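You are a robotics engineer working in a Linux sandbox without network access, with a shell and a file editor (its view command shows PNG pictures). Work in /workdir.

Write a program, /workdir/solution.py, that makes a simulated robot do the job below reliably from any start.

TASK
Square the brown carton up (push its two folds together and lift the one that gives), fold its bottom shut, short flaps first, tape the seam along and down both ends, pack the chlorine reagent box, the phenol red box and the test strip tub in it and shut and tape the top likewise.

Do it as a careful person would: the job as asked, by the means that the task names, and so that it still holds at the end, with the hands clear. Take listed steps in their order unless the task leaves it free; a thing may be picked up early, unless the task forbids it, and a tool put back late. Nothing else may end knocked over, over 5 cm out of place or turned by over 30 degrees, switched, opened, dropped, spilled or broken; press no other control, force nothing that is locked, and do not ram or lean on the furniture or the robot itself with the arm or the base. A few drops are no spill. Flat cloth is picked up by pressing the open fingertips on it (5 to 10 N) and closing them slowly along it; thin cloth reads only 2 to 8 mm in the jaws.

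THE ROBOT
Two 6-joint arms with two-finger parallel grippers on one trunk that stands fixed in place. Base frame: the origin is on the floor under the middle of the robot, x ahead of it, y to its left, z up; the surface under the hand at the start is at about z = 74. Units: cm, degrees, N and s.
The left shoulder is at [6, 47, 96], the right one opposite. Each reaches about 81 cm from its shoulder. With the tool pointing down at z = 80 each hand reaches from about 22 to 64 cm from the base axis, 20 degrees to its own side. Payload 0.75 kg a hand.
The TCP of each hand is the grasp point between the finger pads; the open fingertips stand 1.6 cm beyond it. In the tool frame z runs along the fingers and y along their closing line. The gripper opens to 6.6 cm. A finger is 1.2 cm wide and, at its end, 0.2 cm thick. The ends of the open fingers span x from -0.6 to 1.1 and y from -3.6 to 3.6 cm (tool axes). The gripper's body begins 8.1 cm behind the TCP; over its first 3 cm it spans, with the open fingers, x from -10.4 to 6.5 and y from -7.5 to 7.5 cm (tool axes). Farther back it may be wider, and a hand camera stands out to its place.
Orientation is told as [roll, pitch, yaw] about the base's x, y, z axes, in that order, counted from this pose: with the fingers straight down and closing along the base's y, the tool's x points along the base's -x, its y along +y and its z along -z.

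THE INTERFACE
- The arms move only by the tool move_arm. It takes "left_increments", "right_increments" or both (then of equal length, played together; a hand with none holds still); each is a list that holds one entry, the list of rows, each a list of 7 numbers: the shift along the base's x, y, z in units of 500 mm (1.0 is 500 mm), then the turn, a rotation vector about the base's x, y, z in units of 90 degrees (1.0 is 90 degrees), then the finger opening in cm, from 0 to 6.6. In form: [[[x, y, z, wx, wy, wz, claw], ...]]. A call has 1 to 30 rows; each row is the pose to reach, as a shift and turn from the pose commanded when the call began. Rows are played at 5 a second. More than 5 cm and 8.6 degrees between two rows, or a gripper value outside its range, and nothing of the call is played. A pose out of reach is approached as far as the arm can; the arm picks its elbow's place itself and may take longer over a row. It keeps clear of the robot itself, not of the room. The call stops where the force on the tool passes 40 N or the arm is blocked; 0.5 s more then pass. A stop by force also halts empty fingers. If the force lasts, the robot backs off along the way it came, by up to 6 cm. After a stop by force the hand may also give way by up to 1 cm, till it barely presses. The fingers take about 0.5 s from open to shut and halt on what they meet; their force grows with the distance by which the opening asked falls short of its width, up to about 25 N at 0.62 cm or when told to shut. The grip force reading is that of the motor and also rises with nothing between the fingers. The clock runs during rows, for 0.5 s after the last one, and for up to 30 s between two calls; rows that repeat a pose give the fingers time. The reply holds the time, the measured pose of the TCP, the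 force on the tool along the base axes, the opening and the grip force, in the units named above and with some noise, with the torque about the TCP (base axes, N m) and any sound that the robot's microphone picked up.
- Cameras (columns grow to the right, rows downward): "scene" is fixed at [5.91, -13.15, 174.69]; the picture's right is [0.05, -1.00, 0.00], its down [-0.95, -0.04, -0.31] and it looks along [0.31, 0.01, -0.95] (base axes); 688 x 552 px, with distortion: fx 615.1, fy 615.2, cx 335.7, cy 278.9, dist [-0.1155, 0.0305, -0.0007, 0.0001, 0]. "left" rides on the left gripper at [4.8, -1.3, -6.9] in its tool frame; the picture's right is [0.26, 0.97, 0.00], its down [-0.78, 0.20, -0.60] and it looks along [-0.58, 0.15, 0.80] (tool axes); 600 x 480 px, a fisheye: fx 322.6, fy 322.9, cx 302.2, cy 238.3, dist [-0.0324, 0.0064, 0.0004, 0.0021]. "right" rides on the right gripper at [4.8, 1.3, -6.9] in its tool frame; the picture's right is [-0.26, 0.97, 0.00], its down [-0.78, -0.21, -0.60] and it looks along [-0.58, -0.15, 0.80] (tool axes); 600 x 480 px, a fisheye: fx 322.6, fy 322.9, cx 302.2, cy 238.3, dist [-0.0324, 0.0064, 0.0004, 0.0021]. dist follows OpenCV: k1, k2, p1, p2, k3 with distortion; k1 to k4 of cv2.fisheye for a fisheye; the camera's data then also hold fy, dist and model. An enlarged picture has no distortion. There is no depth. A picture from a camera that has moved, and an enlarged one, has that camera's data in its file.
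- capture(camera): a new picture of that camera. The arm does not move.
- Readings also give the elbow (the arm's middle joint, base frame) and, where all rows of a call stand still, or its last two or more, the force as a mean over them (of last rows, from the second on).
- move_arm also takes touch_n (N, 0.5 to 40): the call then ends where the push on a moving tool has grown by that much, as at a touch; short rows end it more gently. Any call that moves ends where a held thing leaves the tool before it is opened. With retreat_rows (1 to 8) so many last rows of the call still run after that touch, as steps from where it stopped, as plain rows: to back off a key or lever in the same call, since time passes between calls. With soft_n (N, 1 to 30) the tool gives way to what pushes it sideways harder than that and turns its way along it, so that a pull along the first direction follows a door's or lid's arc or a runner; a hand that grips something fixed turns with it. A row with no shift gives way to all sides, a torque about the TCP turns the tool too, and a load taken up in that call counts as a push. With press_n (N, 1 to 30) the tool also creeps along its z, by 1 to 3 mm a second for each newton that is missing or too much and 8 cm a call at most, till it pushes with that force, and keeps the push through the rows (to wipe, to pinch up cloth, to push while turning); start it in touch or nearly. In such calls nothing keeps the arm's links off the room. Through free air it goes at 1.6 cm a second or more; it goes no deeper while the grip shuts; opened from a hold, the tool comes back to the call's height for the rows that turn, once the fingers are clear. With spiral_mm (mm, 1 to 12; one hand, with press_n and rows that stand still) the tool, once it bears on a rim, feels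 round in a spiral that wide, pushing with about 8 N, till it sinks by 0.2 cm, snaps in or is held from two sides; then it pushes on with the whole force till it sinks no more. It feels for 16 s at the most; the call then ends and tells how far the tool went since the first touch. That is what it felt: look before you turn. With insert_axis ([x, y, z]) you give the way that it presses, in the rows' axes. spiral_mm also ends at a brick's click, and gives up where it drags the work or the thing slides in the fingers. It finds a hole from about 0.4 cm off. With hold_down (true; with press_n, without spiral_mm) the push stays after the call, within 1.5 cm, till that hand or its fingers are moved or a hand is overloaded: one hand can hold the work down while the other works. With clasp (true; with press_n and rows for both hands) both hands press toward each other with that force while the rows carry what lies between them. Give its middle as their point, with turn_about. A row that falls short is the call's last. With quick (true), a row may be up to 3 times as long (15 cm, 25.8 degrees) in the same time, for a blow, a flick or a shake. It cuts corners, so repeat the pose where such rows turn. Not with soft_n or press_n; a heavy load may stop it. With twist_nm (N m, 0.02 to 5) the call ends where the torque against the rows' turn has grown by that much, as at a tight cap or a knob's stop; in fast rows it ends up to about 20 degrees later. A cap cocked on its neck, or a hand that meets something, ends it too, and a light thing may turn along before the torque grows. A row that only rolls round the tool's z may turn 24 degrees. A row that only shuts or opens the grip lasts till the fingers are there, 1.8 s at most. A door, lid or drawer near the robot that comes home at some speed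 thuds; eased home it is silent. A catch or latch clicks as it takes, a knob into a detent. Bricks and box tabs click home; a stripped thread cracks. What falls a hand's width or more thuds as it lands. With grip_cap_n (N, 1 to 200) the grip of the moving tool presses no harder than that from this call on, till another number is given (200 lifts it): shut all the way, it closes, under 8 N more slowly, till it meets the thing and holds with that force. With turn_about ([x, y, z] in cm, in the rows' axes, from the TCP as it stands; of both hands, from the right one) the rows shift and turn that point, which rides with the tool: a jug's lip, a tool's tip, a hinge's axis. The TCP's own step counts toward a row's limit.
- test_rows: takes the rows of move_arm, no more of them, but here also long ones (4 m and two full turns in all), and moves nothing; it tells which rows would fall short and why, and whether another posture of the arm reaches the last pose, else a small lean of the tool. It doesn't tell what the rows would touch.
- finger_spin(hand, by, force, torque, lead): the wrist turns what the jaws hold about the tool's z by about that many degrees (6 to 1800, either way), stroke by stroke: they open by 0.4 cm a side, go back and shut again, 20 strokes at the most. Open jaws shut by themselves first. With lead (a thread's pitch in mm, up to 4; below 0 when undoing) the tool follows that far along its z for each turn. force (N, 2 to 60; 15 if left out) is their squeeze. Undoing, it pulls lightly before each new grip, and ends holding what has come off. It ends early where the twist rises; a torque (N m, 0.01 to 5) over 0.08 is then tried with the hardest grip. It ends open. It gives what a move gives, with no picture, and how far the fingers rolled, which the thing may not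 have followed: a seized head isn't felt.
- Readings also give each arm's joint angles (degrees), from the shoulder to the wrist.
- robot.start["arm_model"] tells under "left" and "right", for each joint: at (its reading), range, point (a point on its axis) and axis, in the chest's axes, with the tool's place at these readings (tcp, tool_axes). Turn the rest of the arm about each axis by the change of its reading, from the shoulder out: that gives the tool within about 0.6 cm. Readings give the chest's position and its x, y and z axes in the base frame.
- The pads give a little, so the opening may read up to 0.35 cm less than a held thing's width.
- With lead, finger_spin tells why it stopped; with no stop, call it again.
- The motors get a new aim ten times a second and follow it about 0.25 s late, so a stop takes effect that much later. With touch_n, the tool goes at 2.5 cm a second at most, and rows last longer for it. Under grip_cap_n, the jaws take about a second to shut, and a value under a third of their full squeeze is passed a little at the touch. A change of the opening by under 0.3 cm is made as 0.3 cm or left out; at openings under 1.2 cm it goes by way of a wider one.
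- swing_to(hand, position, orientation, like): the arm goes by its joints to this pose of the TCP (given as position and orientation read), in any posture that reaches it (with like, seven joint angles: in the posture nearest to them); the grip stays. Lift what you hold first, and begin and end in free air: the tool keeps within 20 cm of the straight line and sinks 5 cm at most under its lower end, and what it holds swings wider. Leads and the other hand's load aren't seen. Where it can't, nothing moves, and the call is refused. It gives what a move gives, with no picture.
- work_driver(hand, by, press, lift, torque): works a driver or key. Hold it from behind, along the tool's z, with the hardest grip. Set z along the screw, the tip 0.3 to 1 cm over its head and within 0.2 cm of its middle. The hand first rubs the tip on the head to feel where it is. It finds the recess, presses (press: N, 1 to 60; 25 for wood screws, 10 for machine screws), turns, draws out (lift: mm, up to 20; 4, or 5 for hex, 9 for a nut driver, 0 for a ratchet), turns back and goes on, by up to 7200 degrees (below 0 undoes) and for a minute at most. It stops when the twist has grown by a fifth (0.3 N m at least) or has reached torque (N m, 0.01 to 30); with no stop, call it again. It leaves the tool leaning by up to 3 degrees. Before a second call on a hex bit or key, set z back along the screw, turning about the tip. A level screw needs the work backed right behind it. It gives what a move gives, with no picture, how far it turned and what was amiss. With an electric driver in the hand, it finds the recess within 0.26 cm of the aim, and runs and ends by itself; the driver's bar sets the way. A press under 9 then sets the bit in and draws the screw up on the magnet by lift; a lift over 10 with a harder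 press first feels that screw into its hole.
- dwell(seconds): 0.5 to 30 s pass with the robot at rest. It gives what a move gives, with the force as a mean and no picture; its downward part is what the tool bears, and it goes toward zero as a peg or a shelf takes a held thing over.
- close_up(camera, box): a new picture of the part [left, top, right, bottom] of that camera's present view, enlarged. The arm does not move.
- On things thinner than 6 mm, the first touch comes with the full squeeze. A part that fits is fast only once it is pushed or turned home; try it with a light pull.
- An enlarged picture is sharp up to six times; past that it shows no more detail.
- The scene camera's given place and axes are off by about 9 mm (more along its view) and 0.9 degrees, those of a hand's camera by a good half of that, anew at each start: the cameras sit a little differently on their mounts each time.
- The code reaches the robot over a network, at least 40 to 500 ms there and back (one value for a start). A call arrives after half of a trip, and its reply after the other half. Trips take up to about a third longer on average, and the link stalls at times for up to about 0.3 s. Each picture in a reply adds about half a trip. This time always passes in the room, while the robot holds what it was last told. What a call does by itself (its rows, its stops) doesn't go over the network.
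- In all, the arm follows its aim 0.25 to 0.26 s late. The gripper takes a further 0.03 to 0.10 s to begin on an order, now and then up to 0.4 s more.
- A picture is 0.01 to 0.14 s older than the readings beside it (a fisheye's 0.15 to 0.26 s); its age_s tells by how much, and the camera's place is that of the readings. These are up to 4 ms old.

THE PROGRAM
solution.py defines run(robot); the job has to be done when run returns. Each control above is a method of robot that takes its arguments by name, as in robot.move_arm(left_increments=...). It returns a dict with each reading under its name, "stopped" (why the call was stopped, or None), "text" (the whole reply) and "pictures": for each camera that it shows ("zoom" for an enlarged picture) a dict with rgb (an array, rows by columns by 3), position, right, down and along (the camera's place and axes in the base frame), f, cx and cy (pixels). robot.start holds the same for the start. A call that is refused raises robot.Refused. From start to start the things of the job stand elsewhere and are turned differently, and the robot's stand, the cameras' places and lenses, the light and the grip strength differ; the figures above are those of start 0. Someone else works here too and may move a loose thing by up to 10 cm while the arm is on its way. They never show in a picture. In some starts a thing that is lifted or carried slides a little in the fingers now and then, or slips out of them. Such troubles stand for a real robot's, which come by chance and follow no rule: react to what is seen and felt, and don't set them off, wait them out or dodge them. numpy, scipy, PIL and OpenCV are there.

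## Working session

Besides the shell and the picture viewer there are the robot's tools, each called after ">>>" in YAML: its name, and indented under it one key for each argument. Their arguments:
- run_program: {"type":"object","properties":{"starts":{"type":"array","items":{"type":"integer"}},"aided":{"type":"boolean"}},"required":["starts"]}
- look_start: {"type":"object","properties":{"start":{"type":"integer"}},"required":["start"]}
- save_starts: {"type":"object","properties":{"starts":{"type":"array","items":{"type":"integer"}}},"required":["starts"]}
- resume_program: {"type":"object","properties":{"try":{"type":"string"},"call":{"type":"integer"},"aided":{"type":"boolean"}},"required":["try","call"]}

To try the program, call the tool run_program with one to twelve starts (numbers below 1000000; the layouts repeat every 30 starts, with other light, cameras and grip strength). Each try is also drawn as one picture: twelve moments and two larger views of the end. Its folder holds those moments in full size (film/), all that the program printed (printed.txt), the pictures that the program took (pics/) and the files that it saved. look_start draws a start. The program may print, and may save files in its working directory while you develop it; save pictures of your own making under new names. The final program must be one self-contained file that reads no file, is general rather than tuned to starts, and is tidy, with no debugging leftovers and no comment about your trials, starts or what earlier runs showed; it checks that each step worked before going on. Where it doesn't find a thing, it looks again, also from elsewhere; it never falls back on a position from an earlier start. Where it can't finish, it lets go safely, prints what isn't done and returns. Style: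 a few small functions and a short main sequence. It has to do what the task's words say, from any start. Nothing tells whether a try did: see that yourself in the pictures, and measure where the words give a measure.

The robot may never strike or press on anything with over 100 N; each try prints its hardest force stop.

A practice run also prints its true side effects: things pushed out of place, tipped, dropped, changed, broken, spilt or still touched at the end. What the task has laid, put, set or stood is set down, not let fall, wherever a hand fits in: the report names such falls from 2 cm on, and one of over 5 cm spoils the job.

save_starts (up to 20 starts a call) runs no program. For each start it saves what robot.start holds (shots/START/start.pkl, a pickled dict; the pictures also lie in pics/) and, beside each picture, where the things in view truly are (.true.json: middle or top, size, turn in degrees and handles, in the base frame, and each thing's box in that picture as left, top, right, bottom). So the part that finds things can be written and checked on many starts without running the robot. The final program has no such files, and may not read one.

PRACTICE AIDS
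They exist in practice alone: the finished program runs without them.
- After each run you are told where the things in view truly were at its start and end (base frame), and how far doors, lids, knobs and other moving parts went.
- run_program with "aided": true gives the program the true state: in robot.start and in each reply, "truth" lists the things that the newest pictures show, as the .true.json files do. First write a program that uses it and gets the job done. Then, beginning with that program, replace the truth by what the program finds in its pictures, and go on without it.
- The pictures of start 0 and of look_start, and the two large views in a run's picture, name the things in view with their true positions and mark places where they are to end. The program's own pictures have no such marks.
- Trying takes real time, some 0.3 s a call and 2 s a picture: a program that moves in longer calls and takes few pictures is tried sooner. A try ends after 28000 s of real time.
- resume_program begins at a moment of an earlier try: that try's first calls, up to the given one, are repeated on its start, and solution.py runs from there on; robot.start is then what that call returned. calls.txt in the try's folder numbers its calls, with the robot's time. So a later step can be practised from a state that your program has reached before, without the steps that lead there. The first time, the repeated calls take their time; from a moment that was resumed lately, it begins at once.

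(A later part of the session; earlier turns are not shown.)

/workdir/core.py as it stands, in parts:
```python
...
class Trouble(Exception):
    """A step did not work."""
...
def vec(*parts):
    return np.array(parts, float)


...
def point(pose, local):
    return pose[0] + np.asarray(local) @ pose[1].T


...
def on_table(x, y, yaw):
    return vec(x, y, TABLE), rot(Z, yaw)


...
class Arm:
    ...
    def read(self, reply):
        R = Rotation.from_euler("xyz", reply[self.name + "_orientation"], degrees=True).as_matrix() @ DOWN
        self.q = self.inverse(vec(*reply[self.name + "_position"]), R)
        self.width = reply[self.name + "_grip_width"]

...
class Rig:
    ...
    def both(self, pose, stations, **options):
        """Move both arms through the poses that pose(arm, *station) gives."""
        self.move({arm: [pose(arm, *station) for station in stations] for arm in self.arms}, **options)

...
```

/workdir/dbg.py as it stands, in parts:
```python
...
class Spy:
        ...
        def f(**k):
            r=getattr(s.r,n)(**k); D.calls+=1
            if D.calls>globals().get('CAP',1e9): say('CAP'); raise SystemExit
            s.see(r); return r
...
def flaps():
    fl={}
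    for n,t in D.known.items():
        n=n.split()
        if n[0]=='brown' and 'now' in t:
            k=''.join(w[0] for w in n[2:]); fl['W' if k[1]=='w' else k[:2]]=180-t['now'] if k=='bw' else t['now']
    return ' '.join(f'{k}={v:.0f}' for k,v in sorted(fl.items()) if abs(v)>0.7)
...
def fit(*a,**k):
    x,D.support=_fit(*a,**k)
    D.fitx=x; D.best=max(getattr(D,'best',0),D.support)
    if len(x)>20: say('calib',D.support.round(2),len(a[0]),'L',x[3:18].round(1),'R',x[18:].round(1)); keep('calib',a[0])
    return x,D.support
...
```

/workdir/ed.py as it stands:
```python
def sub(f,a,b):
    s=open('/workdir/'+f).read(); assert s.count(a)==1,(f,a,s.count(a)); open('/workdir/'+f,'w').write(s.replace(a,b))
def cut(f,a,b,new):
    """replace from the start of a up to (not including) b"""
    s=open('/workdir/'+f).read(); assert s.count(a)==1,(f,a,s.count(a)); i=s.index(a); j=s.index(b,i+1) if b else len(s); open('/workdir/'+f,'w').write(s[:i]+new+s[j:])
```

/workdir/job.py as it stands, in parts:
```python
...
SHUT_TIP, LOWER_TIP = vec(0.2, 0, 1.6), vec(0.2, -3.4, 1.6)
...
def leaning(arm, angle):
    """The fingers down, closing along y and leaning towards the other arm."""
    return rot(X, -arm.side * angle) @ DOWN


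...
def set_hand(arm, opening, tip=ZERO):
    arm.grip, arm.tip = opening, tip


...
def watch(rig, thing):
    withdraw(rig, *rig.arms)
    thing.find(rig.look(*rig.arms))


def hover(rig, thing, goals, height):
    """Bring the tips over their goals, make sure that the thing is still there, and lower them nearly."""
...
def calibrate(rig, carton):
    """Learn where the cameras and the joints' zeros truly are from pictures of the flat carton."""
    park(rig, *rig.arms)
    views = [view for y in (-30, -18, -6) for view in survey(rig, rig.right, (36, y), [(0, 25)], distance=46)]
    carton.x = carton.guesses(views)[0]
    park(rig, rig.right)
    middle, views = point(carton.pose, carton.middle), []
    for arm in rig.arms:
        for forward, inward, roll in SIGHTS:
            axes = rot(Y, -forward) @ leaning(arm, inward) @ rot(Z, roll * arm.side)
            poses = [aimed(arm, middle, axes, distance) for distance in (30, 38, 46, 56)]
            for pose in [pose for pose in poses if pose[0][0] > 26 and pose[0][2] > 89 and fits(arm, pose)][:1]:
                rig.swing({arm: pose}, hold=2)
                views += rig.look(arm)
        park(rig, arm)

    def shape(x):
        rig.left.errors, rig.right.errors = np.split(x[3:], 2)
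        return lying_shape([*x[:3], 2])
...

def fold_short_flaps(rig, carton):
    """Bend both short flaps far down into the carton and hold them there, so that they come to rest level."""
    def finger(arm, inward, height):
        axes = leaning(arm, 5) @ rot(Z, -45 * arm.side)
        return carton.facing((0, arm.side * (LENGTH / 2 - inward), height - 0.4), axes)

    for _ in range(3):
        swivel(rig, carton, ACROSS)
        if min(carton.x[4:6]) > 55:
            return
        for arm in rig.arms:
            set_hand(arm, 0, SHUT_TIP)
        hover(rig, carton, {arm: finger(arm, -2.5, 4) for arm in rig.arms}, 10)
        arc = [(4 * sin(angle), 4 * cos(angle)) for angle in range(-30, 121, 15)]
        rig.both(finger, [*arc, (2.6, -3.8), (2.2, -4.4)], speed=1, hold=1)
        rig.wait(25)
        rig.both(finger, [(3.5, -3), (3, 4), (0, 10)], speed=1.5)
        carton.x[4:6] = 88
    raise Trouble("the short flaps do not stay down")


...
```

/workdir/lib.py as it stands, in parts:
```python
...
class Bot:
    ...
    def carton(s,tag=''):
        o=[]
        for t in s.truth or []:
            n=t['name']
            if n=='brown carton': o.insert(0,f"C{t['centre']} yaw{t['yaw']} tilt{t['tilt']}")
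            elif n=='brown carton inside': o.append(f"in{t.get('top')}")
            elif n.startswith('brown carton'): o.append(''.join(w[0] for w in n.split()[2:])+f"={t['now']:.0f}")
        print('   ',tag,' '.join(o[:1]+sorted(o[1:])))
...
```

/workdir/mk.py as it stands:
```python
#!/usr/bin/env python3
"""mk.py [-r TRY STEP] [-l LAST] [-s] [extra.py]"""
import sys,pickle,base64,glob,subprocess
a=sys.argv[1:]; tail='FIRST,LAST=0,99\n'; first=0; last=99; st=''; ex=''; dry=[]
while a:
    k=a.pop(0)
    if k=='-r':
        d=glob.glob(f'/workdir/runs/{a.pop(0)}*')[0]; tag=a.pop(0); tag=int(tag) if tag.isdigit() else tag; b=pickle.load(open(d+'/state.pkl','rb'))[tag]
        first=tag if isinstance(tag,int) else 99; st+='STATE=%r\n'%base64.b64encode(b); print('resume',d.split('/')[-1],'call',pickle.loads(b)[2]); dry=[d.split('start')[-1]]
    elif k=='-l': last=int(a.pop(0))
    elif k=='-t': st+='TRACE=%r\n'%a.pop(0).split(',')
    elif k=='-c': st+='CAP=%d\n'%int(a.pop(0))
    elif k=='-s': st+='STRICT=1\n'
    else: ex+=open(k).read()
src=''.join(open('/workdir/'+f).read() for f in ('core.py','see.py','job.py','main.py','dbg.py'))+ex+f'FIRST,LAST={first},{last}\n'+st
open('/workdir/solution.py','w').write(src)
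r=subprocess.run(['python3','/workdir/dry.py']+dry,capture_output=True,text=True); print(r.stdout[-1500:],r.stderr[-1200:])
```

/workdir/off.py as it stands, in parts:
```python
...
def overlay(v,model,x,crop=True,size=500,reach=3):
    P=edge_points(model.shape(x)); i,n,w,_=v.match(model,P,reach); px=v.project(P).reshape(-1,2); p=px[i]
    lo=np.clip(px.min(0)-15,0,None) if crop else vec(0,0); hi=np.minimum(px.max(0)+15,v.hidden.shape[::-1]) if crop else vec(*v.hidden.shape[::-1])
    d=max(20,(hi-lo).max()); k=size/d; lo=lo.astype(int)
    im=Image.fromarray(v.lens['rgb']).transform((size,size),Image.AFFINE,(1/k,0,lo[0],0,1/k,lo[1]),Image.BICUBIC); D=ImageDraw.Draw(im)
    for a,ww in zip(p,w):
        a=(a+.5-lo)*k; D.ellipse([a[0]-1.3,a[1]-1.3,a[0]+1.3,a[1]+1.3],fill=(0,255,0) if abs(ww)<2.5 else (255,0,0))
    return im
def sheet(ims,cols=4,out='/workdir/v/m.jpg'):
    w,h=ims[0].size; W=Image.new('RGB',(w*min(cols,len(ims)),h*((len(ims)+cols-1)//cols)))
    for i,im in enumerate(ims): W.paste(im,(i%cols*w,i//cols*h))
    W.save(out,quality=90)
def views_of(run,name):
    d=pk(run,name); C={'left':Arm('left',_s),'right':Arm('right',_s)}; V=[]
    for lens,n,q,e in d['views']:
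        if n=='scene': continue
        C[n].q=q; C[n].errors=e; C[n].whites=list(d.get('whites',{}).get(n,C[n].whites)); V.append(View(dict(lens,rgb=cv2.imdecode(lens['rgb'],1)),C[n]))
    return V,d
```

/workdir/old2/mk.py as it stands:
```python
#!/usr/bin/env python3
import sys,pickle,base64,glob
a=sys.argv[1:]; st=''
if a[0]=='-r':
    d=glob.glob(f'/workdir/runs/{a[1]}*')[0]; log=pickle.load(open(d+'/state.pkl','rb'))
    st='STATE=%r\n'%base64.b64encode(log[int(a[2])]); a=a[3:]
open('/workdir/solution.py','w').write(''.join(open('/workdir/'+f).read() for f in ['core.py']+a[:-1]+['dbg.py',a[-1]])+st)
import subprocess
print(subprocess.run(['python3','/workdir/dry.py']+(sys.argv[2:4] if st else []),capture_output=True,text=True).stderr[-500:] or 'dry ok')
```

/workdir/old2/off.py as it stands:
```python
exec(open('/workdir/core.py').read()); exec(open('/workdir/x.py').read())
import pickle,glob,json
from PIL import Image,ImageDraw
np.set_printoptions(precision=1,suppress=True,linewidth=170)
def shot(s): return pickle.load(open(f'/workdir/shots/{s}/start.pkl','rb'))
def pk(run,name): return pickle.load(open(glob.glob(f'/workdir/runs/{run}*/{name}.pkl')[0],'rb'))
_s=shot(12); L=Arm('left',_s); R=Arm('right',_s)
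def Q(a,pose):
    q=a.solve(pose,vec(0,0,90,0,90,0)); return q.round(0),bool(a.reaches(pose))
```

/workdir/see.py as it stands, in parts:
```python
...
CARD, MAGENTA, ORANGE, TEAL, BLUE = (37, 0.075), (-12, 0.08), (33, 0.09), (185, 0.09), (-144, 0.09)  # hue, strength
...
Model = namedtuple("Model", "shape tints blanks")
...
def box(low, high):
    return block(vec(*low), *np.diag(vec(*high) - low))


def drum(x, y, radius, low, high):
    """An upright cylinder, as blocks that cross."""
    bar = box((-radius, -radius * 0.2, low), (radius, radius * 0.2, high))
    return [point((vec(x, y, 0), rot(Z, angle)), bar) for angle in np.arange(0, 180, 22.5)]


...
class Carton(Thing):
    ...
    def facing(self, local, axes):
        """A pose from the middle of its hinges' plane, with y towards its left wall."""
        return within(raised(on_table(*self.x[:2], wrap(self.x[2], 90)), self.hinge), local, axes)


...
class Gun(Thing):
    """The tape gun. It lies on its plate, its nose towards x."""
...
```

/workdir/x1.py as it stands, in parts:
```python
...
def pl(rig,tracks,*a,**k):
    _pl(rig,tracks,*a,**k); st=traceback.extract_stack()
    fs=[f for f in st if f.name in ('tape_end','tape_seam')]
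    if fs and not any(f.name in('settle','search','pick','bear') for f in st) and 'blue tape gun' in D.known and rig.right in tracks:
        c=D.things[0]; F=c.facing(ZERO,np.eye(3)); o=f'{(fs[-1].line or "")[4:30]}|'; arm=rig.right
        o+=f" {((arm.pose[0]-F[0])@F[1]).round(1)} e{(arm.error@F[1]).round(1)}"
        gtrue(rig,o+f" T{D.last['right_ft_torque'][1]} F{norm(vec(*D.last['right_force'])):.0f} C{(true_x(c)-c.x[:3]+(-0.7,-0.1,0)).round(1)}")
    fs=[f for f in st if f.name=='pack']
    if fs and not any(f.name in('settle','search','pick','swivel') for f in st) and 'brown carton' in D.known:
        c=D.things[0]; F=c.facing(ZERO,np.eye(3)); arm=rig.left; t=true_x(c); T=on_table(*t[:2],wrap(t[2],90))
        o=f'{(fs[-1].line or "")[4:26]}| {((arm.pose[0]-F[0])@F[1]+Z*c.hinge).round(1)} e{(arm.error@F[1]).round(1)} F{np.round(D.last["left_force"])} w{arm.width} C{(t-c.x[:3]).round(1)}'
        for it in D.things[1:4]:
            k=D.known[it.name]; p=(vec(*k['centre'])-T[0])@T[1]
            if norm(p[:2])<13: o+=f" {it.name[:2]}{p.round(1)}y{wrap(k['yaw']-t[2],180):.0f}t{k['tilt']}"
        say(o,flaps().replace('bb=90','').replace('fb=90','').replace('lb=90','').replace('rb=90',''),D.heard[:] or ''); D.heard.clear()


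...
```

```bash
cd /workdir; cut -c1-190 runs/099_start0/log.txt
```

```text
[282] == 5 fold the short bottom flaps t=456
[286] find carton lr [38.7 -0.1 7.6 75 -1.3 -1.1 -1.3 0.6] err [0.7 -0.4 -0.9] s0.85 moved 0.4 W=75 bb=-1 bt=1 ft=1 lb=1 lt=1 rb=1
[294] gripped R[31.7 -3 97.1] e[0.1 0.1 -0.4] F[-3 -4 -0] w0.29 C[30.3, 1.1, 86.6] y-82 t90 W=75 bb=-1 bt=1 ft=1 lb=1 lt=1 rb=1
[295] drag -1.5 R[31.7 -4.6 97.3] e[-0.1 -0 -0.2] F[8 11 -0] w0.29 C[30.2, -0.5, 86.8] y-82 t91 W=79 bb=-1 bt=1 ft=1 lb=1 lt=1 rb=1
[296] drag -3 R[31.9 -5.9 97.4] e[-0.1 0.1 -0.1] F[8 9 1] w0.29 C[30.3, -1.9, 87.0] y-82 t91 W=79 bb=-1 bt=1 ft=1 lb=1 lt=1 rb=1
[297] drag -4.5 R[32.1 -7.4 97.4] e[-0.1 0.1 -0.1] F[6 8 -0] w0.29 C[30.6, -3.4, 86.9] y-82 t91 W=81 bb=-1 bt=1 ft=1 lb=1 lt=1 rb=1
[298] open R[32.2 -7.6 97.4] e[0 -0.1 -0.1] F[2 3 -3] w5.0 C[30.2, -3.5, 86.6] y-82 t90 W=81 bb=-1 bt=1 ft=1 lb=1 lt=1 rb=1
[302] find carton lr [38.5 -4 7 80.3 -1.7 1 -2.4 1.5] err [0.6 -0.4 -1.2] s0.84 moved 3.9 W=81 bb=-1 bt=1 ft=1 lb=1 lt=1 rb=1
[302] RANGE left [44 50 17 14 99 141] ['run', 'extra', 'hover', 'swing']
[312] gripped L[45.6 -0.1 95.7] e[-0.1 0.2 -1.8] F[-2 2 -5] w0.29 R[31.4 -7.7 97.1] e[0 -0.2 -0.4] F[-2 -3 0] w0.29 C[30.1, -3.3, 86.7] y-83 t89 W=81 bb=-1 bt=1 fb=1 lb=1 lt=1 rb=1
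[313] sheared L[45.3 1.6 95.6] e[-0.2 0.1 -1.9] F[15 -16 2] w0.29 R[31.5 -9.3 97.4] e[-0.1 0.1 -0.1] F[6 10 -1] w0.29 C[30.0, -4.9, 86.9] y-82 t90 W=93 bt=1 lb=1 lt=1 rb=1
[314] open L[45.4 1.6 95.6] e[-0.1 0.1 -1.9] F[-5 6 -2] w5.04 R[31.7 -9.4 97.5] e[0.1 -0 0] F[4 5 -0] w5.04 C[29.8, -4.9, 86.6] y-82 t90 W=93 bt=1 lb=1 lt=1 rb=1
[318] find carton lr [38 -4 6.9 93.2 -3.5 1.1 -3.8 2] err [0.7 -0.6 -1.3] s0.87 moved 0.6 W=93 bt=1 lb=1 lt=1 rb=1
[319] later C[29.8, -4.9, 86.6] y-82 t90 W=93 bt=1 lb=1 lt=1 rb=1
[329] gripped L[45 1.1 98.4] e[-0 -0.2 0.9] F[10 -12 2] w0.29 R[31 -9.6 97.1] e[0.1 -0.2 -0.4] F[-4 -4 2] w0.29 C[29.6, -4.8, 86.6] y-83 t90 W=93 bt=1 lb=1 lt=1 rb=1
[330] sheared L[44.5 2.2 98.4] e[-0.3 -0.7 0.9] F[13 -15 2] w0.29 R[31.1 -10.8 97.2] e[0.1 0.1 -0.3] F[7 8 -0] w0.29 C[29.7, -6.1, 86.7] y-83 t90 W=102 bt=1 lb=1 lt=1 rb=1
[331] open L[44.5 2.2 98.4] e[-0.3 -0.7 0.9] F[-3 4 -2] w5.0 R[31.2 -10.9 97.3] e[0.1 -0 -0.2] F[6 6 0] w5.04 C[29.6, -6.0, 86.6] y-82 t90 W=99 bt=1 lb=1 lt=1 rb=1
[335] find carton lr [37.6 -4.3 7.6 99.5 -3.1 1.8 -0.4 0.8] err [0.7 -0.6 -0.9] s0.90 moved 0.5 W=99 bt=1 lb=1 lt=1 rb=1
[336] later C[29.6, -6.0, 86.6] y-82 t90 W=99 bt=1 lb=1 lt=1 rb=1
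```

```bash
cd /workdir && cat > e1.py <<'E'
from ed import *
sub('job.py','''def fold_short_flaps(rig, carton):''','''def true_up(rig, carton):
    """Push the sharp corners of the standing carton together, for a skewed one jams its flaps."""
    def finger(arm, out):
        across = arm.side * np.sign(carton.x[3] - 90) * 5.5
        return carton.facing((across, arm.side * (11.2 + out), -2), leaning(arm, 55))

    for _ in range(4):
        if abs(carton.x[3] - 90) < 5:
            return
        for arm in rig.arms:
            set_hand(arm, 0, SHUT_TIP)
        hover(rig, carton, {arm: finger(arm, 4.5) for arm in rig.arms}, 10)
        rig.both(finger, [(3,), (0,)], speed=0.5, hold=2)
        rig.both(finger, [(4.5,)])
        watch(rig, carton)
    raise Trouble("the carton does not stay square")


def fold_short_flaps(rig, carton):''')
sub('job.py','''            return
        for arm in rig.arms:
            set_hand(arm, 0, SHUT_TIP)
        hover(rig, carton, {arm: finger(arm, -2.5, 4)''','''            return
        true_up(rig, carton)
        for arm in rig.arms:
            set_hand(arm, 0, SHUT_TIP)
        hover(rig, carton, {arm: finger(arm, -2.5, 4)''')
sub('x1.py',"('tape_end','tape_seam')]","('tape_end','tape_seam','set_gun')]")
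sub('x1.py',"f.name=='pack'","f.name=='lower_in'")
sub('x1.py',"and not any(f.name in('settle','search','pick','bear')","and not any(f.name in('settle','search','pick','bear','recover')")
E
python3 e1.py; python3 mk.py -r 098_start1 7 -l 7 -s -c 80 x1.py
```

```text
resume 098_start1 call 442
1
 dry
 ['[497] == 8 turn the carton over t=0']
 [481] RANGE right [80 7 133 173 59 -57] ['tape_end', 'go', 'move', 'pl']
 [485] RANGE right [80 10 134 173 64 -54] ['lay_strip', 'go', 'move', 'pl']
 
```

>>> resume_program:
  try: "098_start1"
  call: 442
  aided: true

```text
start 1: the program ran to its end; ended at 921 s after 67 calls; force stops 0; side effects: none; picture: runs/100_start1/film.png
truly, at the start (base frame, cm): brown carton middle [39.1, -16.7, 74.2], turned -90.0 degrees; chlorine reagent box middle [30.0, 9.6, 75.7], turned 127.0 degrees; brown carton inside top [34.6, -16.7, 81.8], turned -90.0 degrees; phenol red box middle [43.3, 10.4, 75.5], turned -88.0 degrees; test strip tub middle [54.2, -1.8, 76.2], turned 62.0 degrees; brown carton back wall middle [39.1, -31.7, 75.1], turned to 178.0 degrees (shut 90.0, open 0.0); brown carton back top flap middle [48.0, -31.7, 75.1], turned to 0.0 degrees (shut 90.0, open 0.0); brown carton back bottom flap middle [30.2, -31.7, 75.1], turned to 0.0 degrees (shut 90.0, open 0.0); brown carton left bottom flap middle [30.6, -13.2, 74.8], turned to 0.0 degrees (shut 90.0, open 0.0); brown carton front top flap middle [48.0, -16.7, 74.2], turned to 0.0 degrees (shut 90.0, open 0.0); brown carton left wall middle [39.1, -13.2, 74.8], turned to 2.0 degrees (shut 90.0, open 0.0); brown carton left top flap middle [47.6, -13.2, 74.8], turned to 0.0 degrees (shut 90.0, open 0.0); brown carton front bottom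 flap middle [30.2, -16.7, 74.2], turned to 0.0 degrees (shut 90.0, open 0.0); blue tape gun middle [40.5, -58.8, 76.9], turned 10.0 degrees; leaflet middle [76.0, -24.2, 87.3], turned -90.0 degrees
truly, at the end (base frame, cm): brown carton middle [33.7, -12.7, 86.6], turned -11.0 degrees; chlorine reagent box middle [27.2, 16.3, 75.7], turned -179.0 degrees; brown carton inside top [35.2, -5.2, 91.1], turned -11.0 degrees; phenol red box middle [54.9, 19.0, 75.5], turned -3.0 degrees; test strip tub middle [53.6, 26.4, 76.2], turned 82.0 degrees; brown carton left bottom flap middle [28.1, -3.9, 91.4], turned to 88.2 degrees (shut 90.0, open 0.0); brown carton front bottom flap middle [34.3, -9.8, 94.0], turned to 52.7 degrees (shut 90.0, open 0.0); brown carton back bottom flap middle [36.4, -0.6, 94.1], turned to 50.7 degrees (shut 90.0, open 0.0); blue tape gun middle [41.4, -59.0, 76.9], turned 10.0 degrees; brown carton left wall middle [24.3, -3.1, 86.6], turned to 88.6 degrees (shut 90.0, open 0.0); brown carton right bottom flap middle [42.6, -6.5, 91.5], turned to 88.1 degrees (shut 90.0, open 0.0); brown carton back wall middle [36.9, 2.3, 86.6], turned to 91.4 degrees (shut 90.0, open 0.0); brown carton right wall middle [46.3, -7.3, 86.6], turned to 88.6 degrees (shut 90.0, open 0.0); brown carton front top flap middle [33.7, -12.7, 77.8], turned to 0.6 degrees (shut 90.0, open 0.0); brown carton back top flap middle [36.9, 2.3, 77.8], turned to 0.1 degrees (shut 90.0, open 0.0); brown carton right top flap middle [46.3, -7.3, 78.2], turned to -0.0 degrees (shut 90.0, open 0.0)
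truly, parts that move: brown carton back wall turns from 90 (shut) to 0 (open) degrees: 178 at the start, 45 to 178 on the way, 91.4 at the end; brown carton back top flap turns from 90 (shut) to 0 (open) degrees: 0 at the start, -4.1 to 2.3 on the way, 0.1 at the end; brown carton back bottom flap turns from 90 (shut) to 0 (open) degrees: 0 at the start, -1.5 to 90.2 on the way, 50.7 at the end; brown carton left bottom flap turns from 90 (shut) to 0 (open) degrees: 0 at the start, 0 to 145.2 on the way, 88.2 at the end; brown carton front top flap turns from 90 (shut) to 0 (open) degrees: 0 at the start, -7.2 to 5.5 on the way, 0.6 at the end; brown carton left wall turns from 90 (shut) to 0 (open) degrees: 2 at the start, 2 to 135 on the way, 88.6 at the end; brown carton left top flap turns from 90 (shut) to 0 (open) degrees: 0 at the start, 0 to 1.2 on the way, 1.2 at the end; brown carton front bottom flap turns from 90 (shut) to 0 (open) degrees: 0 at the start, -1.5 to 90.3 on the way, 52.7 at the end
```

```bash
cd /workdir; cut -c1-200 runs/100_start1/log.txt; echo; grep -h "|" runs/087_start12/log.txt | cut -c1-200 | head -22
```

```text
[442] == 7 tape the bottom t=779
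[446] find carton lr [36.8 -6.1 75.9 93.3 88 88 45.3 47.9] err [-0 0 -0.5] s0.88 moved 0.4 W=88 bb=43 bt=-1 fb=46 ft=2 lb=88 lt=1 rb=88
[448] find tape g r [40.2 -59.1 11.1] err [-0.3 -0.3 1.1] s0.60 moved 71.4
[454] find tape g rrr [40.1 -59 9.4] err [-0.4 -0.2 -0.6] s0.60 moved 0.2
[456] find tape g r [40.1 -59.1 11.8] err [-0.4 -0.3 1.8] s0.57 moved 0.2
[474] swing({arm: roller(carton,| [0.2 -34.1 7.3] e[-0.1 0.2 -0.3] T0.18 F8 C[-0.5 0.2 0.9] p31 k0 [-0.3 0.2 -0.6] ro [0.5 -22.2 -0.4] w1.98
[475] go(arm, roller(carton, (1,| [0.1 -25.9 5.4] e[-0.2 0.4 -0.2] T0.24 F9 C[-0.5 0.2 0.9] p31 k1 [-0.2 0.3 -0.6] ro [0.4 -14 -2.1] w1.98
[479] clench(arm, 0, 10)| [0.2 -26.3 5.4] e[-0.2 -0 -0.2] T-0.01 F8 C[-0.5 0.2 0.9] p31 k4 [-0.3 0.3 -0.7] ro [-0.7 -14.4 -2.2] w1.99
[480] go(arm, *[roller(carton, (| [1.6 -10.4 -2.1] e[0.6 0 -0.1] T0.14 F4 C[-0.5 0.7 2.8] p-13 k2 [-0.8 0.6 -1.2] ro [0.3 -11 -2.9] w1.92
[481] clench(arm, 0)| [1.5 -10.4 -2.1] e[0.5 0 -0.1] T0.14 F2 C[-0.5 0.7 2.8] p-13 k3 [-0.8 0.6 -1.2] ro [0 -11 -2.9] w1.88
[482] go(arm, roller(carton, (3,| [14.5 0.3 -5.2] e[-0 0.3 -0.2] T-0.03 F9 C[-0.5 0.7 2.8] p-12 k2 [-0.8 0.6 -1.2] ro [13.4 -0 -6.1] w1.86
[486] go(right, wall(1, *start),| [13.7 0.1 -4.5] e[-0 0.1 0.5] T-0.09 F10 C[-0.5 0.7 2.8] p-13 k2 [-1 0.5 -1.2] ro [12.5 -0.3 -5.4] w1.86
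[487] move({right: [wall(-depth,| [10.8 0.1 -5.1] e[-0.2 0.1 -0.1] T-0.85 F18 C[-0.5 0.6 2.8] p-10 k-6 [-1 0.5 -1.2] ro [12.4 0.4 -6.6] w2.05
[488] go(right, wall(-depth, *fi| [10.5 0.1 -0.4] e[-0.6 0.1 -0.4] T-0.72 F17 C[-0.5 0.6 2.8] p-10 k-6 [-0.9 0.5 -1.2] ro [12.1 0.6 -1.6] w2.07 ['rip']
[489] move({right: [wall(0.3, *f| [12.8 0.4 0.2] e[-0.2 0.4 0.2] T0.12 F11 C[-0.5 0.5 2.8] p-9 k0 [-1.1 0.5 -1.1] ro [12.4 1.1 -1] w1.86
[490] go(right, wall(1, *start),| [13.5 0.2 -5.2] e[-0.2 0.2 -0.2] T0.11 F10 C[-0.6 0.5 2.8] p-10 k0 [-1.2 0.4 -1.2] ro [13 0.8 -6.5] w1.86 ['snap']
[491] move({right: [wall(-depth,| [10.5 0.1 -5.5] e[-0.3 0.1 -0.5] T-0.93 F19 C[-0.6 0.4 2.5] p-8 k-6 [-1.2 0.4 -1.2] ro [12.2 1.1 -7.1] w2.03
[492] go(right, wall(-depth, *fi| [10 0.2 -0.7] e[-0.8 0.2 -0.7] T-0.73 F19 C[-0.6 0.4 2.5] p-8 k-7 [-1.2 0.4 -1.2] ro [11.9 1.6 -2.1] w2.07 ['rip']
[493] move({right: [wall(0.3, *f| [12.7 0.1 -0.1] e[-0.3 0.1 -0.1] T0.22 F8 C[-0.6 0.4 2.8] p-7 k0 [-1.4 0.3 -1.2] ro [12.4 1.7 -1.6] w1.84
[494] go(right, wall(1, *start),| [13.6 0.2 -5.1] e[-0.1 0.2 -0.1] T0.11 F10 C[-0.6 0.4 2.5] p-7 k1 [-1.4 0.4 -1.3] ro [12.9 1.6 -6.6] w1.84 ['snap']
[495] move({right: [wall(-depth,| [9.9 -0 -5.4] e[-0.6 -0 -0.4] T-0.94 F16 C[-0.8 0.4 2.5] p-6 k-7 [-1.5 0.4 -1.3] ro [11.8 1.9 -7.3] w2.07
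[496] go(right, wall(-depth, *fi| [9.3 0.1 -0.7] e[-1.1 0.1 -0.7] T-0.79 F19 C[-0.9 0.4 2.5] p-5 k-8 [-1.4 0.4 -1.2] ro [11.7 2.3 -2.4] w2.11 ['rip, rip']
[497] move({right: [wall(0.3, *f| [12.8 0.4 -0.3] e[-0.2 0.4 -0.3] T0.2 F11 C[-0.9 0.4 2.5] p-5 k0 [-1.6 0.5 -1.3] ro [12.4 2.6 -2.1] w1.82
[498] go(right, seam(12.8, 2.4, | [11.4 -0 3] e[1.2 -0 -0.3] T-0.36 F14 C[-0.9 0.4 2.5] p-5 k0 [-1.5 0.5 -1.3] ro [11.2 2.3 1.4] w1.82
[509] TROUBLE the right hand met nothing ['tape', 'lay_strip', 'tape_seam']
[509] L[29.1 -4.1 99.4] e[0.1 -0 1.5] F[1 -5 -1] w4.81 R[35.6 -61.6 88.3] e[-0.1 0.1 0.1] F[1 -2 -6] C[33.7, -12.7, 86.6] y-11 t90 W=89 bb=51 fb=53 lb=88 lt=1 rb=88 ['snap']

[332] go(right, wall(1, *start),| [13.9 0 -5.2] e[0.2 0 -0.2] T-0.08 F9 C[-0.1 0.5 1.6] p-14 k1 [-0.1 -0.2 0] ro [13.7 0.5 -5.2] w2.17
[333] move({right: [wall(-depth,| [11 -0.2 -5.6] e[-0 -0.2 -0.6] T-0.67 F19 C[-0.1 0.4 1.6] p-12 k-4 [-0.2 -0.3 -0] ro [12.7 0.7 -6.1] w2.24
[334] go(right, wall(-depth, *fi| [10.6 0 -0.6] e[-0.4 0 -0.6] T-0.74 F19 C[-0.1 0.4 1.6] p-11 k-5 [-0.2 -0.3 0] ro [12.4 1.4 -0.9] w2.26 ['rip, rip']
[335] move({right: [wall(0.3, *f| [12.8 -0 0.1] e[-0.2 -0 0.1] T0.17 F11 C[-0.1 0.4 1.6] p-11 k-0 [-0.3 -0.2 0] ro [13.2 1.4 -0.3] w2.17
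[336] go(right, seam(12.8, 2.4, | [10.1 0.1 2.9] e[-0.1 0.1 -0.4] T0.03 F15 C[-0.1 0.4 1.6] p-11 k0 [-0.3 -0.2 -0] ro [10.3 1.5 2.6] w2.17
[340] go(right, seam(1, top), sp| [1.5 -0.1 2.2] e[0.5 -0.1 -0] T-0.2 F8 C[-0.1 0.5 1.4] p-12 k0 [-0.3 -0.2 0] ro [1.7 1 1.9] w2.17 ['rip', 'rip, rip, rip']
[343] go(right, seam(-10.8, top)| [-10.5 -0.1 2.1] e[0.3 -0.1 -0.1] T-0.16 F7 C[-0.1 0.4 1.6] p-12 k1 [-0.2 -0.2 0] ro [-10.4 1 1.9] w2.17 ['rip, rip, rip']
[348] go(right, seam(-11, top + | [-11.2 0 2.4] e[-0.2 0 -0.4] T0.01 F12 C[-0.1 0.5 1.6] p-12 k0 [-0.2 -0.3 0] ro [-10.9 1.2 2.2] w2.17
[349] go(right, seam(-11.5, top | [-13.7 0.1 2.1] e[-0.4 0.1 -0.1] T0.28 F2 C[-0.1 0.5 1.6] p-11 k0 [-0.1 -0.1 0.1] ro [-13.5 1.4 2.1] w2.17
[350] go(right, wall(1, *start),| [-14.1 -0 -1.6] e[-0.4 -0 -0.1] T0.37 F2 C[-0.1 0.5 1.6] p-12 k1 [-0.2 -0.1 -0] ro [-14 1.1 -1.8] w2.17
[351] move({right: [wall(-depth,| [-12.6 0.1 -1.3] e[-0.5 0.1 0.2] T0.78 F6 C[-0.1 0.5 1.6] p-12 k4 [-0.1 -0 -0] ro [-13.3 0.9 -2.2] w2.2 ['rip']
[352] go(right, wall(-depth, *fi| [-12.5 0.3 -4.2] e[-0.4 0.3 0.2] T0.76 F6 C[-0.1 0.5 1.6] p-13 k3 [-0.1 0 -0] ro [-13.2 0.8 -5] w2.2 ['rip']
[353] move({right: [wall(0.3, *f| [-13.2 0.1 -4.4] e[-0.2 0.1 0] T0.22 F2 C[-0.1 0.5 1.6] p-12 k3 [-0.2 -0 -0] ro [-13.8 1 -5.3] w2.2
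```

```bash
cd /workdir && for r in 080 081 082 083 084 085 086 087 095 096; do echo "# $r"; grep -h " ro \[" runs/${r}_start12/log.txt | sed -E 's/^(\[[0-9]+\] .{0,22}).* (p-?[0-9]+ k-?[0-9]+ .*)$/\1 \2/' | cut -c1-110 | head -7; done; grep -n "GRASP, ROLLER\|^GRASP" runs/08*_start12/solution.py | cut -c1-120
```

```text
# 080
# 081
[310] go(arm, gun.at(GRASP + p37 k0 [-1 -0.1 0] ro [17.7 -45 -3.8] w2.17
[325] swing({arm: gun_hand(c p37 k0 [-1.1 -0.2 0.1] ro [4.4 -19.9 -1] w2.17
[327] go(arm, gun_hand(carto p36 k0 [-1.2 -0.2 0.1] ro [4.2 -12 -3] w2.17
[332] go(arm, *[gun_hand(car p-13 k0 [-0.5 -0.2 -0] ro [4.5 -10 -2.6] w2.17
[334] go(arm, gun_hand(carto p-12 k1 [-0.5 -0.2 -0] ro [14.4 -12.2 -3.4] w2.17
[336] go(right, roller(14.5, p-12 k1 [-0.7 -0.2 -0] ro [14.4 1 -6.1] w2.17
[339] move({right: [roller(1 p-12 k1 [-0.7 -0.1 -0] ro [13.6 1 -6.5] w2.17
# 082
[311] go(arm, gun.at(GRASP + p37 k0 [-0.4 -0.1 0.1] ro [20.4 -43.8 -3.4] w2.17
[325] swing({arm: gun_hand(c p37 k1 [-0.5 -0.3 0.2] ro [1.1 -19.9 -0.6] w2.17
[327] go(arm, gun_hand(carto p36 k1 [-0.5 -0.2 0.1] ro [0.9 -12 -2.5] w2.17
[330] go(arm, *[gun_hand(car p-12 k1 [0.1 -0.2 -0] ro [1.6 -9.2 -2] w2.17
[332] go(arm, gun_hand(carto p-13 k1 [-0 -0.2 0.1] ro [14.3 -12.2 -3] w2.17
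[334] go(right, roller(14.5, p-12 k0 [-0.1 -0.2 -0] ro [14.4 0.9 -5.1] w2.17
[337] move({right: [roller(1 p-11 k-3 [-0.1 -0.2 -0] ro [12.9 1.1 -5.9] w2.2
# 083
[325] swing({arm: gun_hand(c p37 k0 [-0.5 -0.2 0.2] ro [1.2 -19.8 -0.6] w2.17
[327] go(arm, gun_hand(carto p36 k1 [-0.5 -0.2 0.1] ro [0.9 -11.9 -2.5] w2.17
[332] clench(arm, 0, 10)| R[ p37 k1 [-0.5 -0.2 0.2] ro [0.9 -11.8 -2.7] w2.19
[334] go(arm, *[gun_hand(car p-14 k2 [-0.1 -0.2 -0] ro [1.1 -10.6 -2.1] w2.2
[336] clench(arm, 0)| R[1.4  p-14 k2 [-0.1 -0.2 -0] ro [1 -10.4 -2.1] w2.17
[338] go(arm, gun_hand(carto p-14 k1 [-0.1 -0.2 -0] ro [14.3 -12.9 -3.1] w2.17
[340] go(right, roller(14.5, p-14 k1 [-0.1 -0.2 0] ro [14.3 0.2 -5.2] w2.17
# 084
[340] go(right, roller(14.5, p-14 k1 [-0.2 -0.2 -0] ro [14.2 0.1 -5.2] w2.17
[345] move({right: [roller(1 p-13 k-3 [-0.2 -0.2 -0.1] ro [12.6 0.6 -6] w2.22
[347] go(right, roller(11, 0 p-12 k-5 [-0.3 -0.3 -0.1] ro [12.5 0.8 -1] w2.24 ['rip, rip']
[349] move({right: [roller(1 p-11 k-0 [-0.4 -0.2 -0] ro [12.9 1.2 -0.4] w2.17
[351] go(right, roller(12.4, p-12 k-0 [-0.4 -0.2 -0] ro [10.4 1.1 2.1] w2.17
[352] bear(right, -Z * 8, 3) p-12 k0 [-0.4 -0.2 -0.1] ro [10.3 1 1.9] w2.17 ['rip']
[353] bear(right, -Z * 8, 3) p-12 k-0 [-0.4 -0.2 -0.1] ro [10.5 1 1.9] w2.17
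# 085
[384] p-13 k1 [-0.2 -0.3 0.1] ro [-5.9 -13.2 8.7] w2.17
# 086
[340] go(right, roller(14.5, p-14 k1 [-0.2 -0.2 -0] ro [14.2 0.1 -5.2] w2.17
[345] move({right: [roller(1 p-13 k-4 [-0.2 -0.2 -0.1] ro [12.8 0.4 -6.1] w2.22
[347] go(right, roller(11, 0 p-12 k-5 [-0.3 -0.2 -0] ro [12.5 0.7 -1] w2.24 ['rip, rip']
[349] move({right: [roller(1 p-11 k-0 [-0.3 -0.2 -0] ro [12.8 1.2 -0.4] w2.17
[351] go(right, roller(12.4, p-12 k0 [-0.4 -0.2 -0.1] ro [10.1 1.1 2] w2.17
[352] bear(right, -Z * 8, 3) p-12 k0 [-0.4 -0.2 -0] ro [10.2 1.2 1.9] w2.17 ['rip']
[353] bear(right, -Z * 8, 3) p-12 k0 [-0.4 -0.2 -0] ro [10.2 1.2 1.9] w2.17
# 087
[332] go(right, wall(1, *sta p-14 k1 [-0.1 -0.2 0] ro [13.7 0.5 -5.2] w2.17
[333] move({right: [wall(-de p-12 k-4 [-0.2 -0.3 -0] ro [12.7 0.7 -6.1] w2.24
[334] go(right, wall(-depth, p-11 k-5 [-0.2 -0.3 0] ro [12.4 1.4 -0.9] w2.26 ['rip, rip']
[335] move({right: [wall(0.3 p-11 k-0 [-0.3 -0.2 0] ro [13.2 1.4 -0.3] w2.17
[336] go(right, seam(12.8, 2 p-11 k0 [-0.3 -0.2 -0] ro [10.3 1.5 2.6] w2.17
[340] go(right, seam(1, top) p-12 k0 [-0.3 -0.2 0] ro [1.7 1 1.9] w2.17 ['rip', 'rip, rip, rip']
[343] go(right, seam(-10.8,  p-12 k1 [-0.2 -0.2 0] ro [-10.4 1 1.9] w2.17 ['rip, rip, rip']
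# 095
# 096
[570] go(right, wall(1, *sta p-16 k2 [-0.3 -0.2 -0] ro [13.5 -0.2 -5.1] w2.17
[571] move({right: [wall(-de p-14 k-4 [-0.4 -0.2 -0.1] ro [12.8 -0.2 -6] w2.24 ['rip']
[572] go(right, wall(-depth, p-13 k-5 [-0.5 -0.2 -0.1] ro [12.7 0.4 -0.9] w2.26 ['snap, rip, rip']
[573] move({right: [wall(0.3 p-13 k-0 [-0.6 -0.2 -0] ro [13.4 0.5 -0.4] w2.17
[574] go(right, seam(12.8, 2 p-12 k-0 [-0.5 -0.1 -0] ro [10.7 1 2.5] w2.17
[578] go(right, seam(1, top) p-13 k-0 [-0.4 -0.1 -0] ro [1.9 0.5 1.7] w2.17 ['rip', 'rip, rip, rip']
[581] go(right, seam(-10.8,  p-13 k0 [-0.3 -0.1 0] ro [-10.1 0.5 1.7] w2.17 ['rip, rip, rip']
runs/081_start12/solution.py:1075:GRASP, ROLLER = vec(-4.9, -1.7, 2.2), vec(13.75, -4.65, 3)  # in the gun's frame
runs/082_start12/solution.py:1075:GRASP, ROLLER = vec(-4.9, -1.7, 2.2), vec(13.75, -4.65, 3)  # in the gun's frame
runs/083_start12/solution.py:1075:GRASP, ROLLER = vec(-4.9, -1.7, 2.2), vec(13.75, -4.65, 3)  # in the gun's frame
runs/084_start12/solution.py:1075:GRASP, ROLLER = vec(-4.9, -1.7, 2.2), vec(13.75, -4.65, 3)  # in the gun's frame
runs/085_start12/solution.py:1075:GRASP, ROLLER = vec(-4.9, -1.7, 2.2), vec(13.75, -4.65, 3)  # in the gun's frame
runs/086_start12/solution.py:1075:GRASP, ROLLER = vec(-4.9, -1.7, 2.2), vec(13.75, -4.65, 3)  # in the gun's frame
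runs/087_start12/solution.py:1083:GRASP, ROLLER = vec(-4.9, -1.7, 2.2), vec(13.75, -4.65, 3)  # in the gun's frame
runs/088_start12/solution.py:1086:GRASP, ROLLER = vec(-4.9, -1.7, 2.2), vec(13.75, -4.65, 3)  # in the gun's frame
runs/089_start12/solution.py:1086:GRASP, ROLLER = vec(-4.9, -1.7, 2.2), vec(13.75, -4.65, 3)  # in the gun's frame
```

```bash
cd /workdir && cat > an36.py <<'E'
from off import *
ims=[]
for run,n in (('098_start0','f0390'),('098_start0','f0392'),('098_start1','f0454'),('098_start1','f0456')):
    V,d=views_of(run,n); g=Gun(); x,s=fit(V,g.model,d['x'],g.spread); print(x,s,d['known']['blue tape gun'])
    ims+=[overlay(v,g.model,x,size=400) for v in V]
sheet(ims,4)
E
python3 an36.py
```

```text
[ 45.87 -59.6    7.71] 0.5400888644380227 {'name': 'blue tape gun', 'centre': [45.8, -59.1, 76.9], 'size': [30.7, 12.5, 5.8], 'yaw': 10.0, 'tilt': 0, 'foot_top_z': [74.0, 79.8], 'handles': [[36.9, -62.3, 76.9]]}
[ 45.45 -59.43   8.81] 0.49846230036674977 {'name': 'blue tape gun', 'centre': [45.8, -59.1, 76.9], 'size': [30.7, 12.5, 5.8], 'yaw': 10.0, 'tilt': 0, 'foot_top_z': [74.0, 79.8], 'handles': [[36.9, -62.3, 76.9]]}
[ 40.09 -59.28  11.26] 0.563376392812056 {'name': 'blue tape gun', 'centre': [40.5, -58.8, 76.9], 'size': [30.7, 12.5, 5.8], 'yaw': 10.0, 'tilt': 0, 'foot_top_z': [74.0, 79.8], 'handles': [[31.6, -62.1, 76.9]]}
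[ 40.   -59.1   11.54] 0.6183685240384682 {'name': 'blue tape gun', 'centre': [40.5, -58.8, 76.9], 'size': [30.7, 12.5, 5.8], 'yaw': 10.0, 'tilt': 0, 'foot_top_z': [74.0, 79.8], 'handles': [[31.6, -62.1, 76.9]]}
```

View /workdir/v/m.jpg

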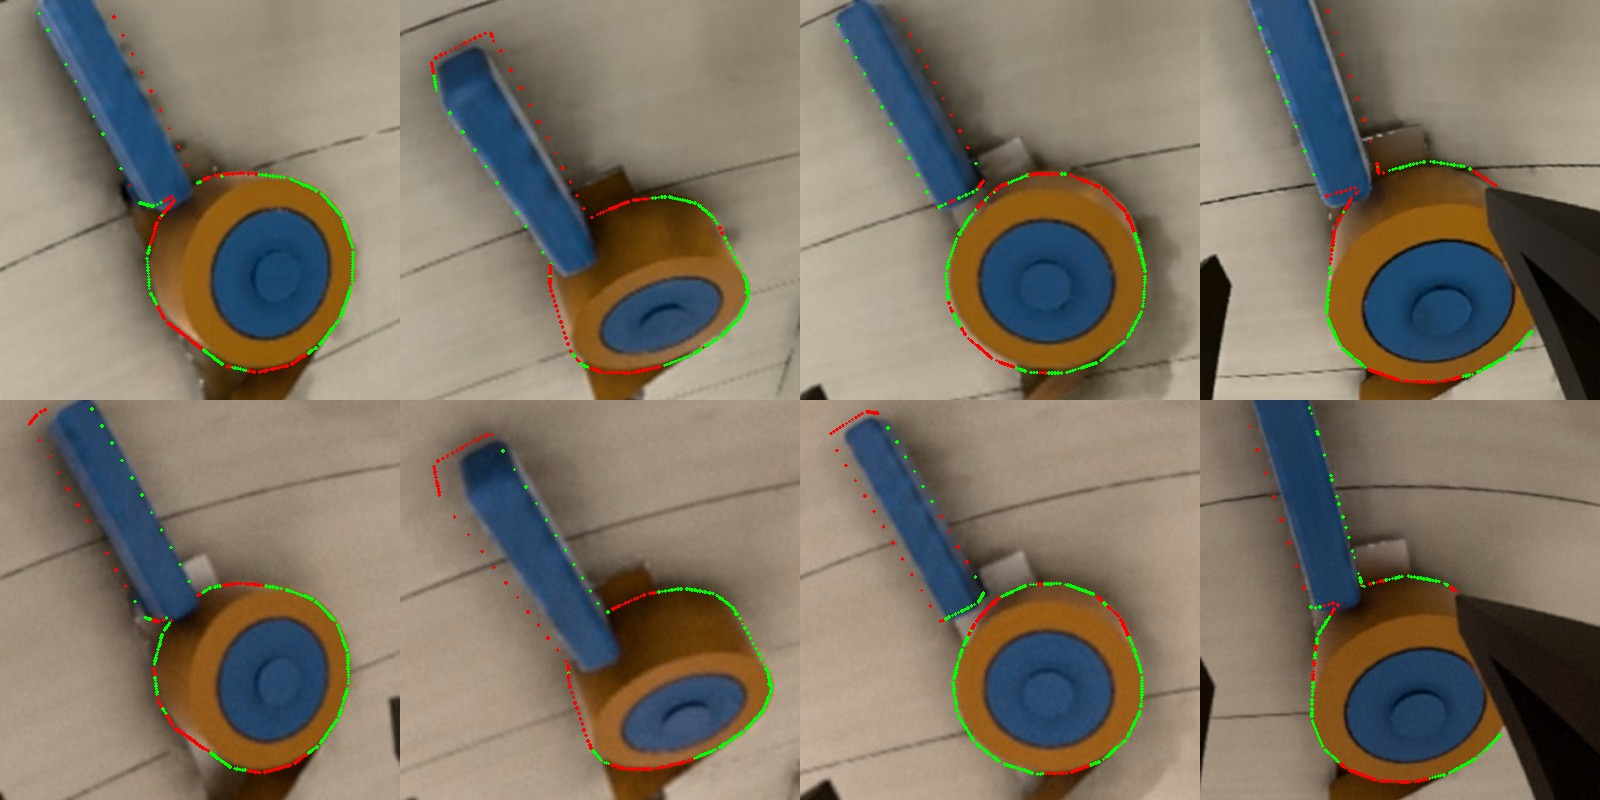

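```bash
cd /workdir && grep -l "find tape g rr" runs/*/log.txt | head -30 | tr '\n' ' '; cat > an36.py <<'E'
from off import *
import re
def gshape(p):
    x0,x1,yc,hw,z0,z1,ch,hx,r,hz=p
    return [box((x0,yc-hw,z0+ch),(x1,yc+hw,z1-ch)),box((x0,yc-hw+ch,z0),(x1,yc+hw-ch,z1)),*drum(hx,0.9,r,hz-0.1,hz)]
p0=vec(-15.1,-2.3,-1.7,1.1,1.6,4.2,0.3,4,3.6,5.5); sp=vec(.5,.5,.3,.3,.4,.4,.2,.1,.3,.4)
sets=[]
for run in ('098_start0','098_start1','100_start1','096_start12','087_start12','083_start12'):
    L=open(glob.glob(f'runs/{run}*/log.txt')[0]).read()
    for m in list(re.finditer(r'\[(\d+)\] find tape g rr',L))[:2]:
        V,d=views_of(run,'f%04d'%int(m[1])); t=d['known']['blue tape gun']
        M=Model(lambda x:point(on_table(*x[:3]),gshape(x[3:])),(BLUE,),0)
        x,s=fit(V,M,np.r_[d['x'],p0],np.r_[1.5,1.5,8,sp],(12,8,5,3,3,2,2)); print(run,len(V),x[3:],round(s,2),(x[:3]-(*t['centre'][:2],t['yaw'])).round(1))
E
python3 an36.py
```

```text
runs/077_start12/log.txt runs/078_start12/log.txt runs/081_start12/log.txt runs/082_start12/log.txt runs/087_start12/log.txt runs/096_start12/log.txt runs/098_start0/log.txt runs/098_start1/log.txt runs/100_start1/log.txt 098_start0 3 [-14.82  -1.98  -1.64   1.06   1.41   4.14   0.22   3.97   3.51   5.36] 0.94 [-0.  -0.5 -0.5]
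098_start0 3 [-14.84  -2.    -1.72   1.05   1.44   4.16   0.21   3.98   3.51   5.34] 0.93 [-0.  -0.5 -0.8]
098_start1 3 [-14.71  -2.01  -1.73   0.99   1.55   4.43   0.21   3.97   3.5    5.53] 0.95 [-0.5 -0.3  0. ]
098_start1 3 [-14.69  -1.97  -1.78   1.01   1.52   4.39   0.27   3.97   3.5    5.54] 0.95 [-0.5 -0.3 -0.5]
100_start1 3 [-14.68  -1.97  -1.75   1.04   1.45   4.35   0.25   3.97   3.51   5.54] 0.95 [-0.5 -0.3 -0.1]
096_start12 4 [-14.65  -1.88  -1.82   0.99   1.4    4.25   0.03   3.96   3.52   5.46] 0.96 [-1.1 -0.  -0.4]
087_start12 4 [-14.69  -1.86  -1.79   1.     1.39   4.22   0.04   3.97   3.52   5.44] 0.94 [-1.   0.  -0.1]
```

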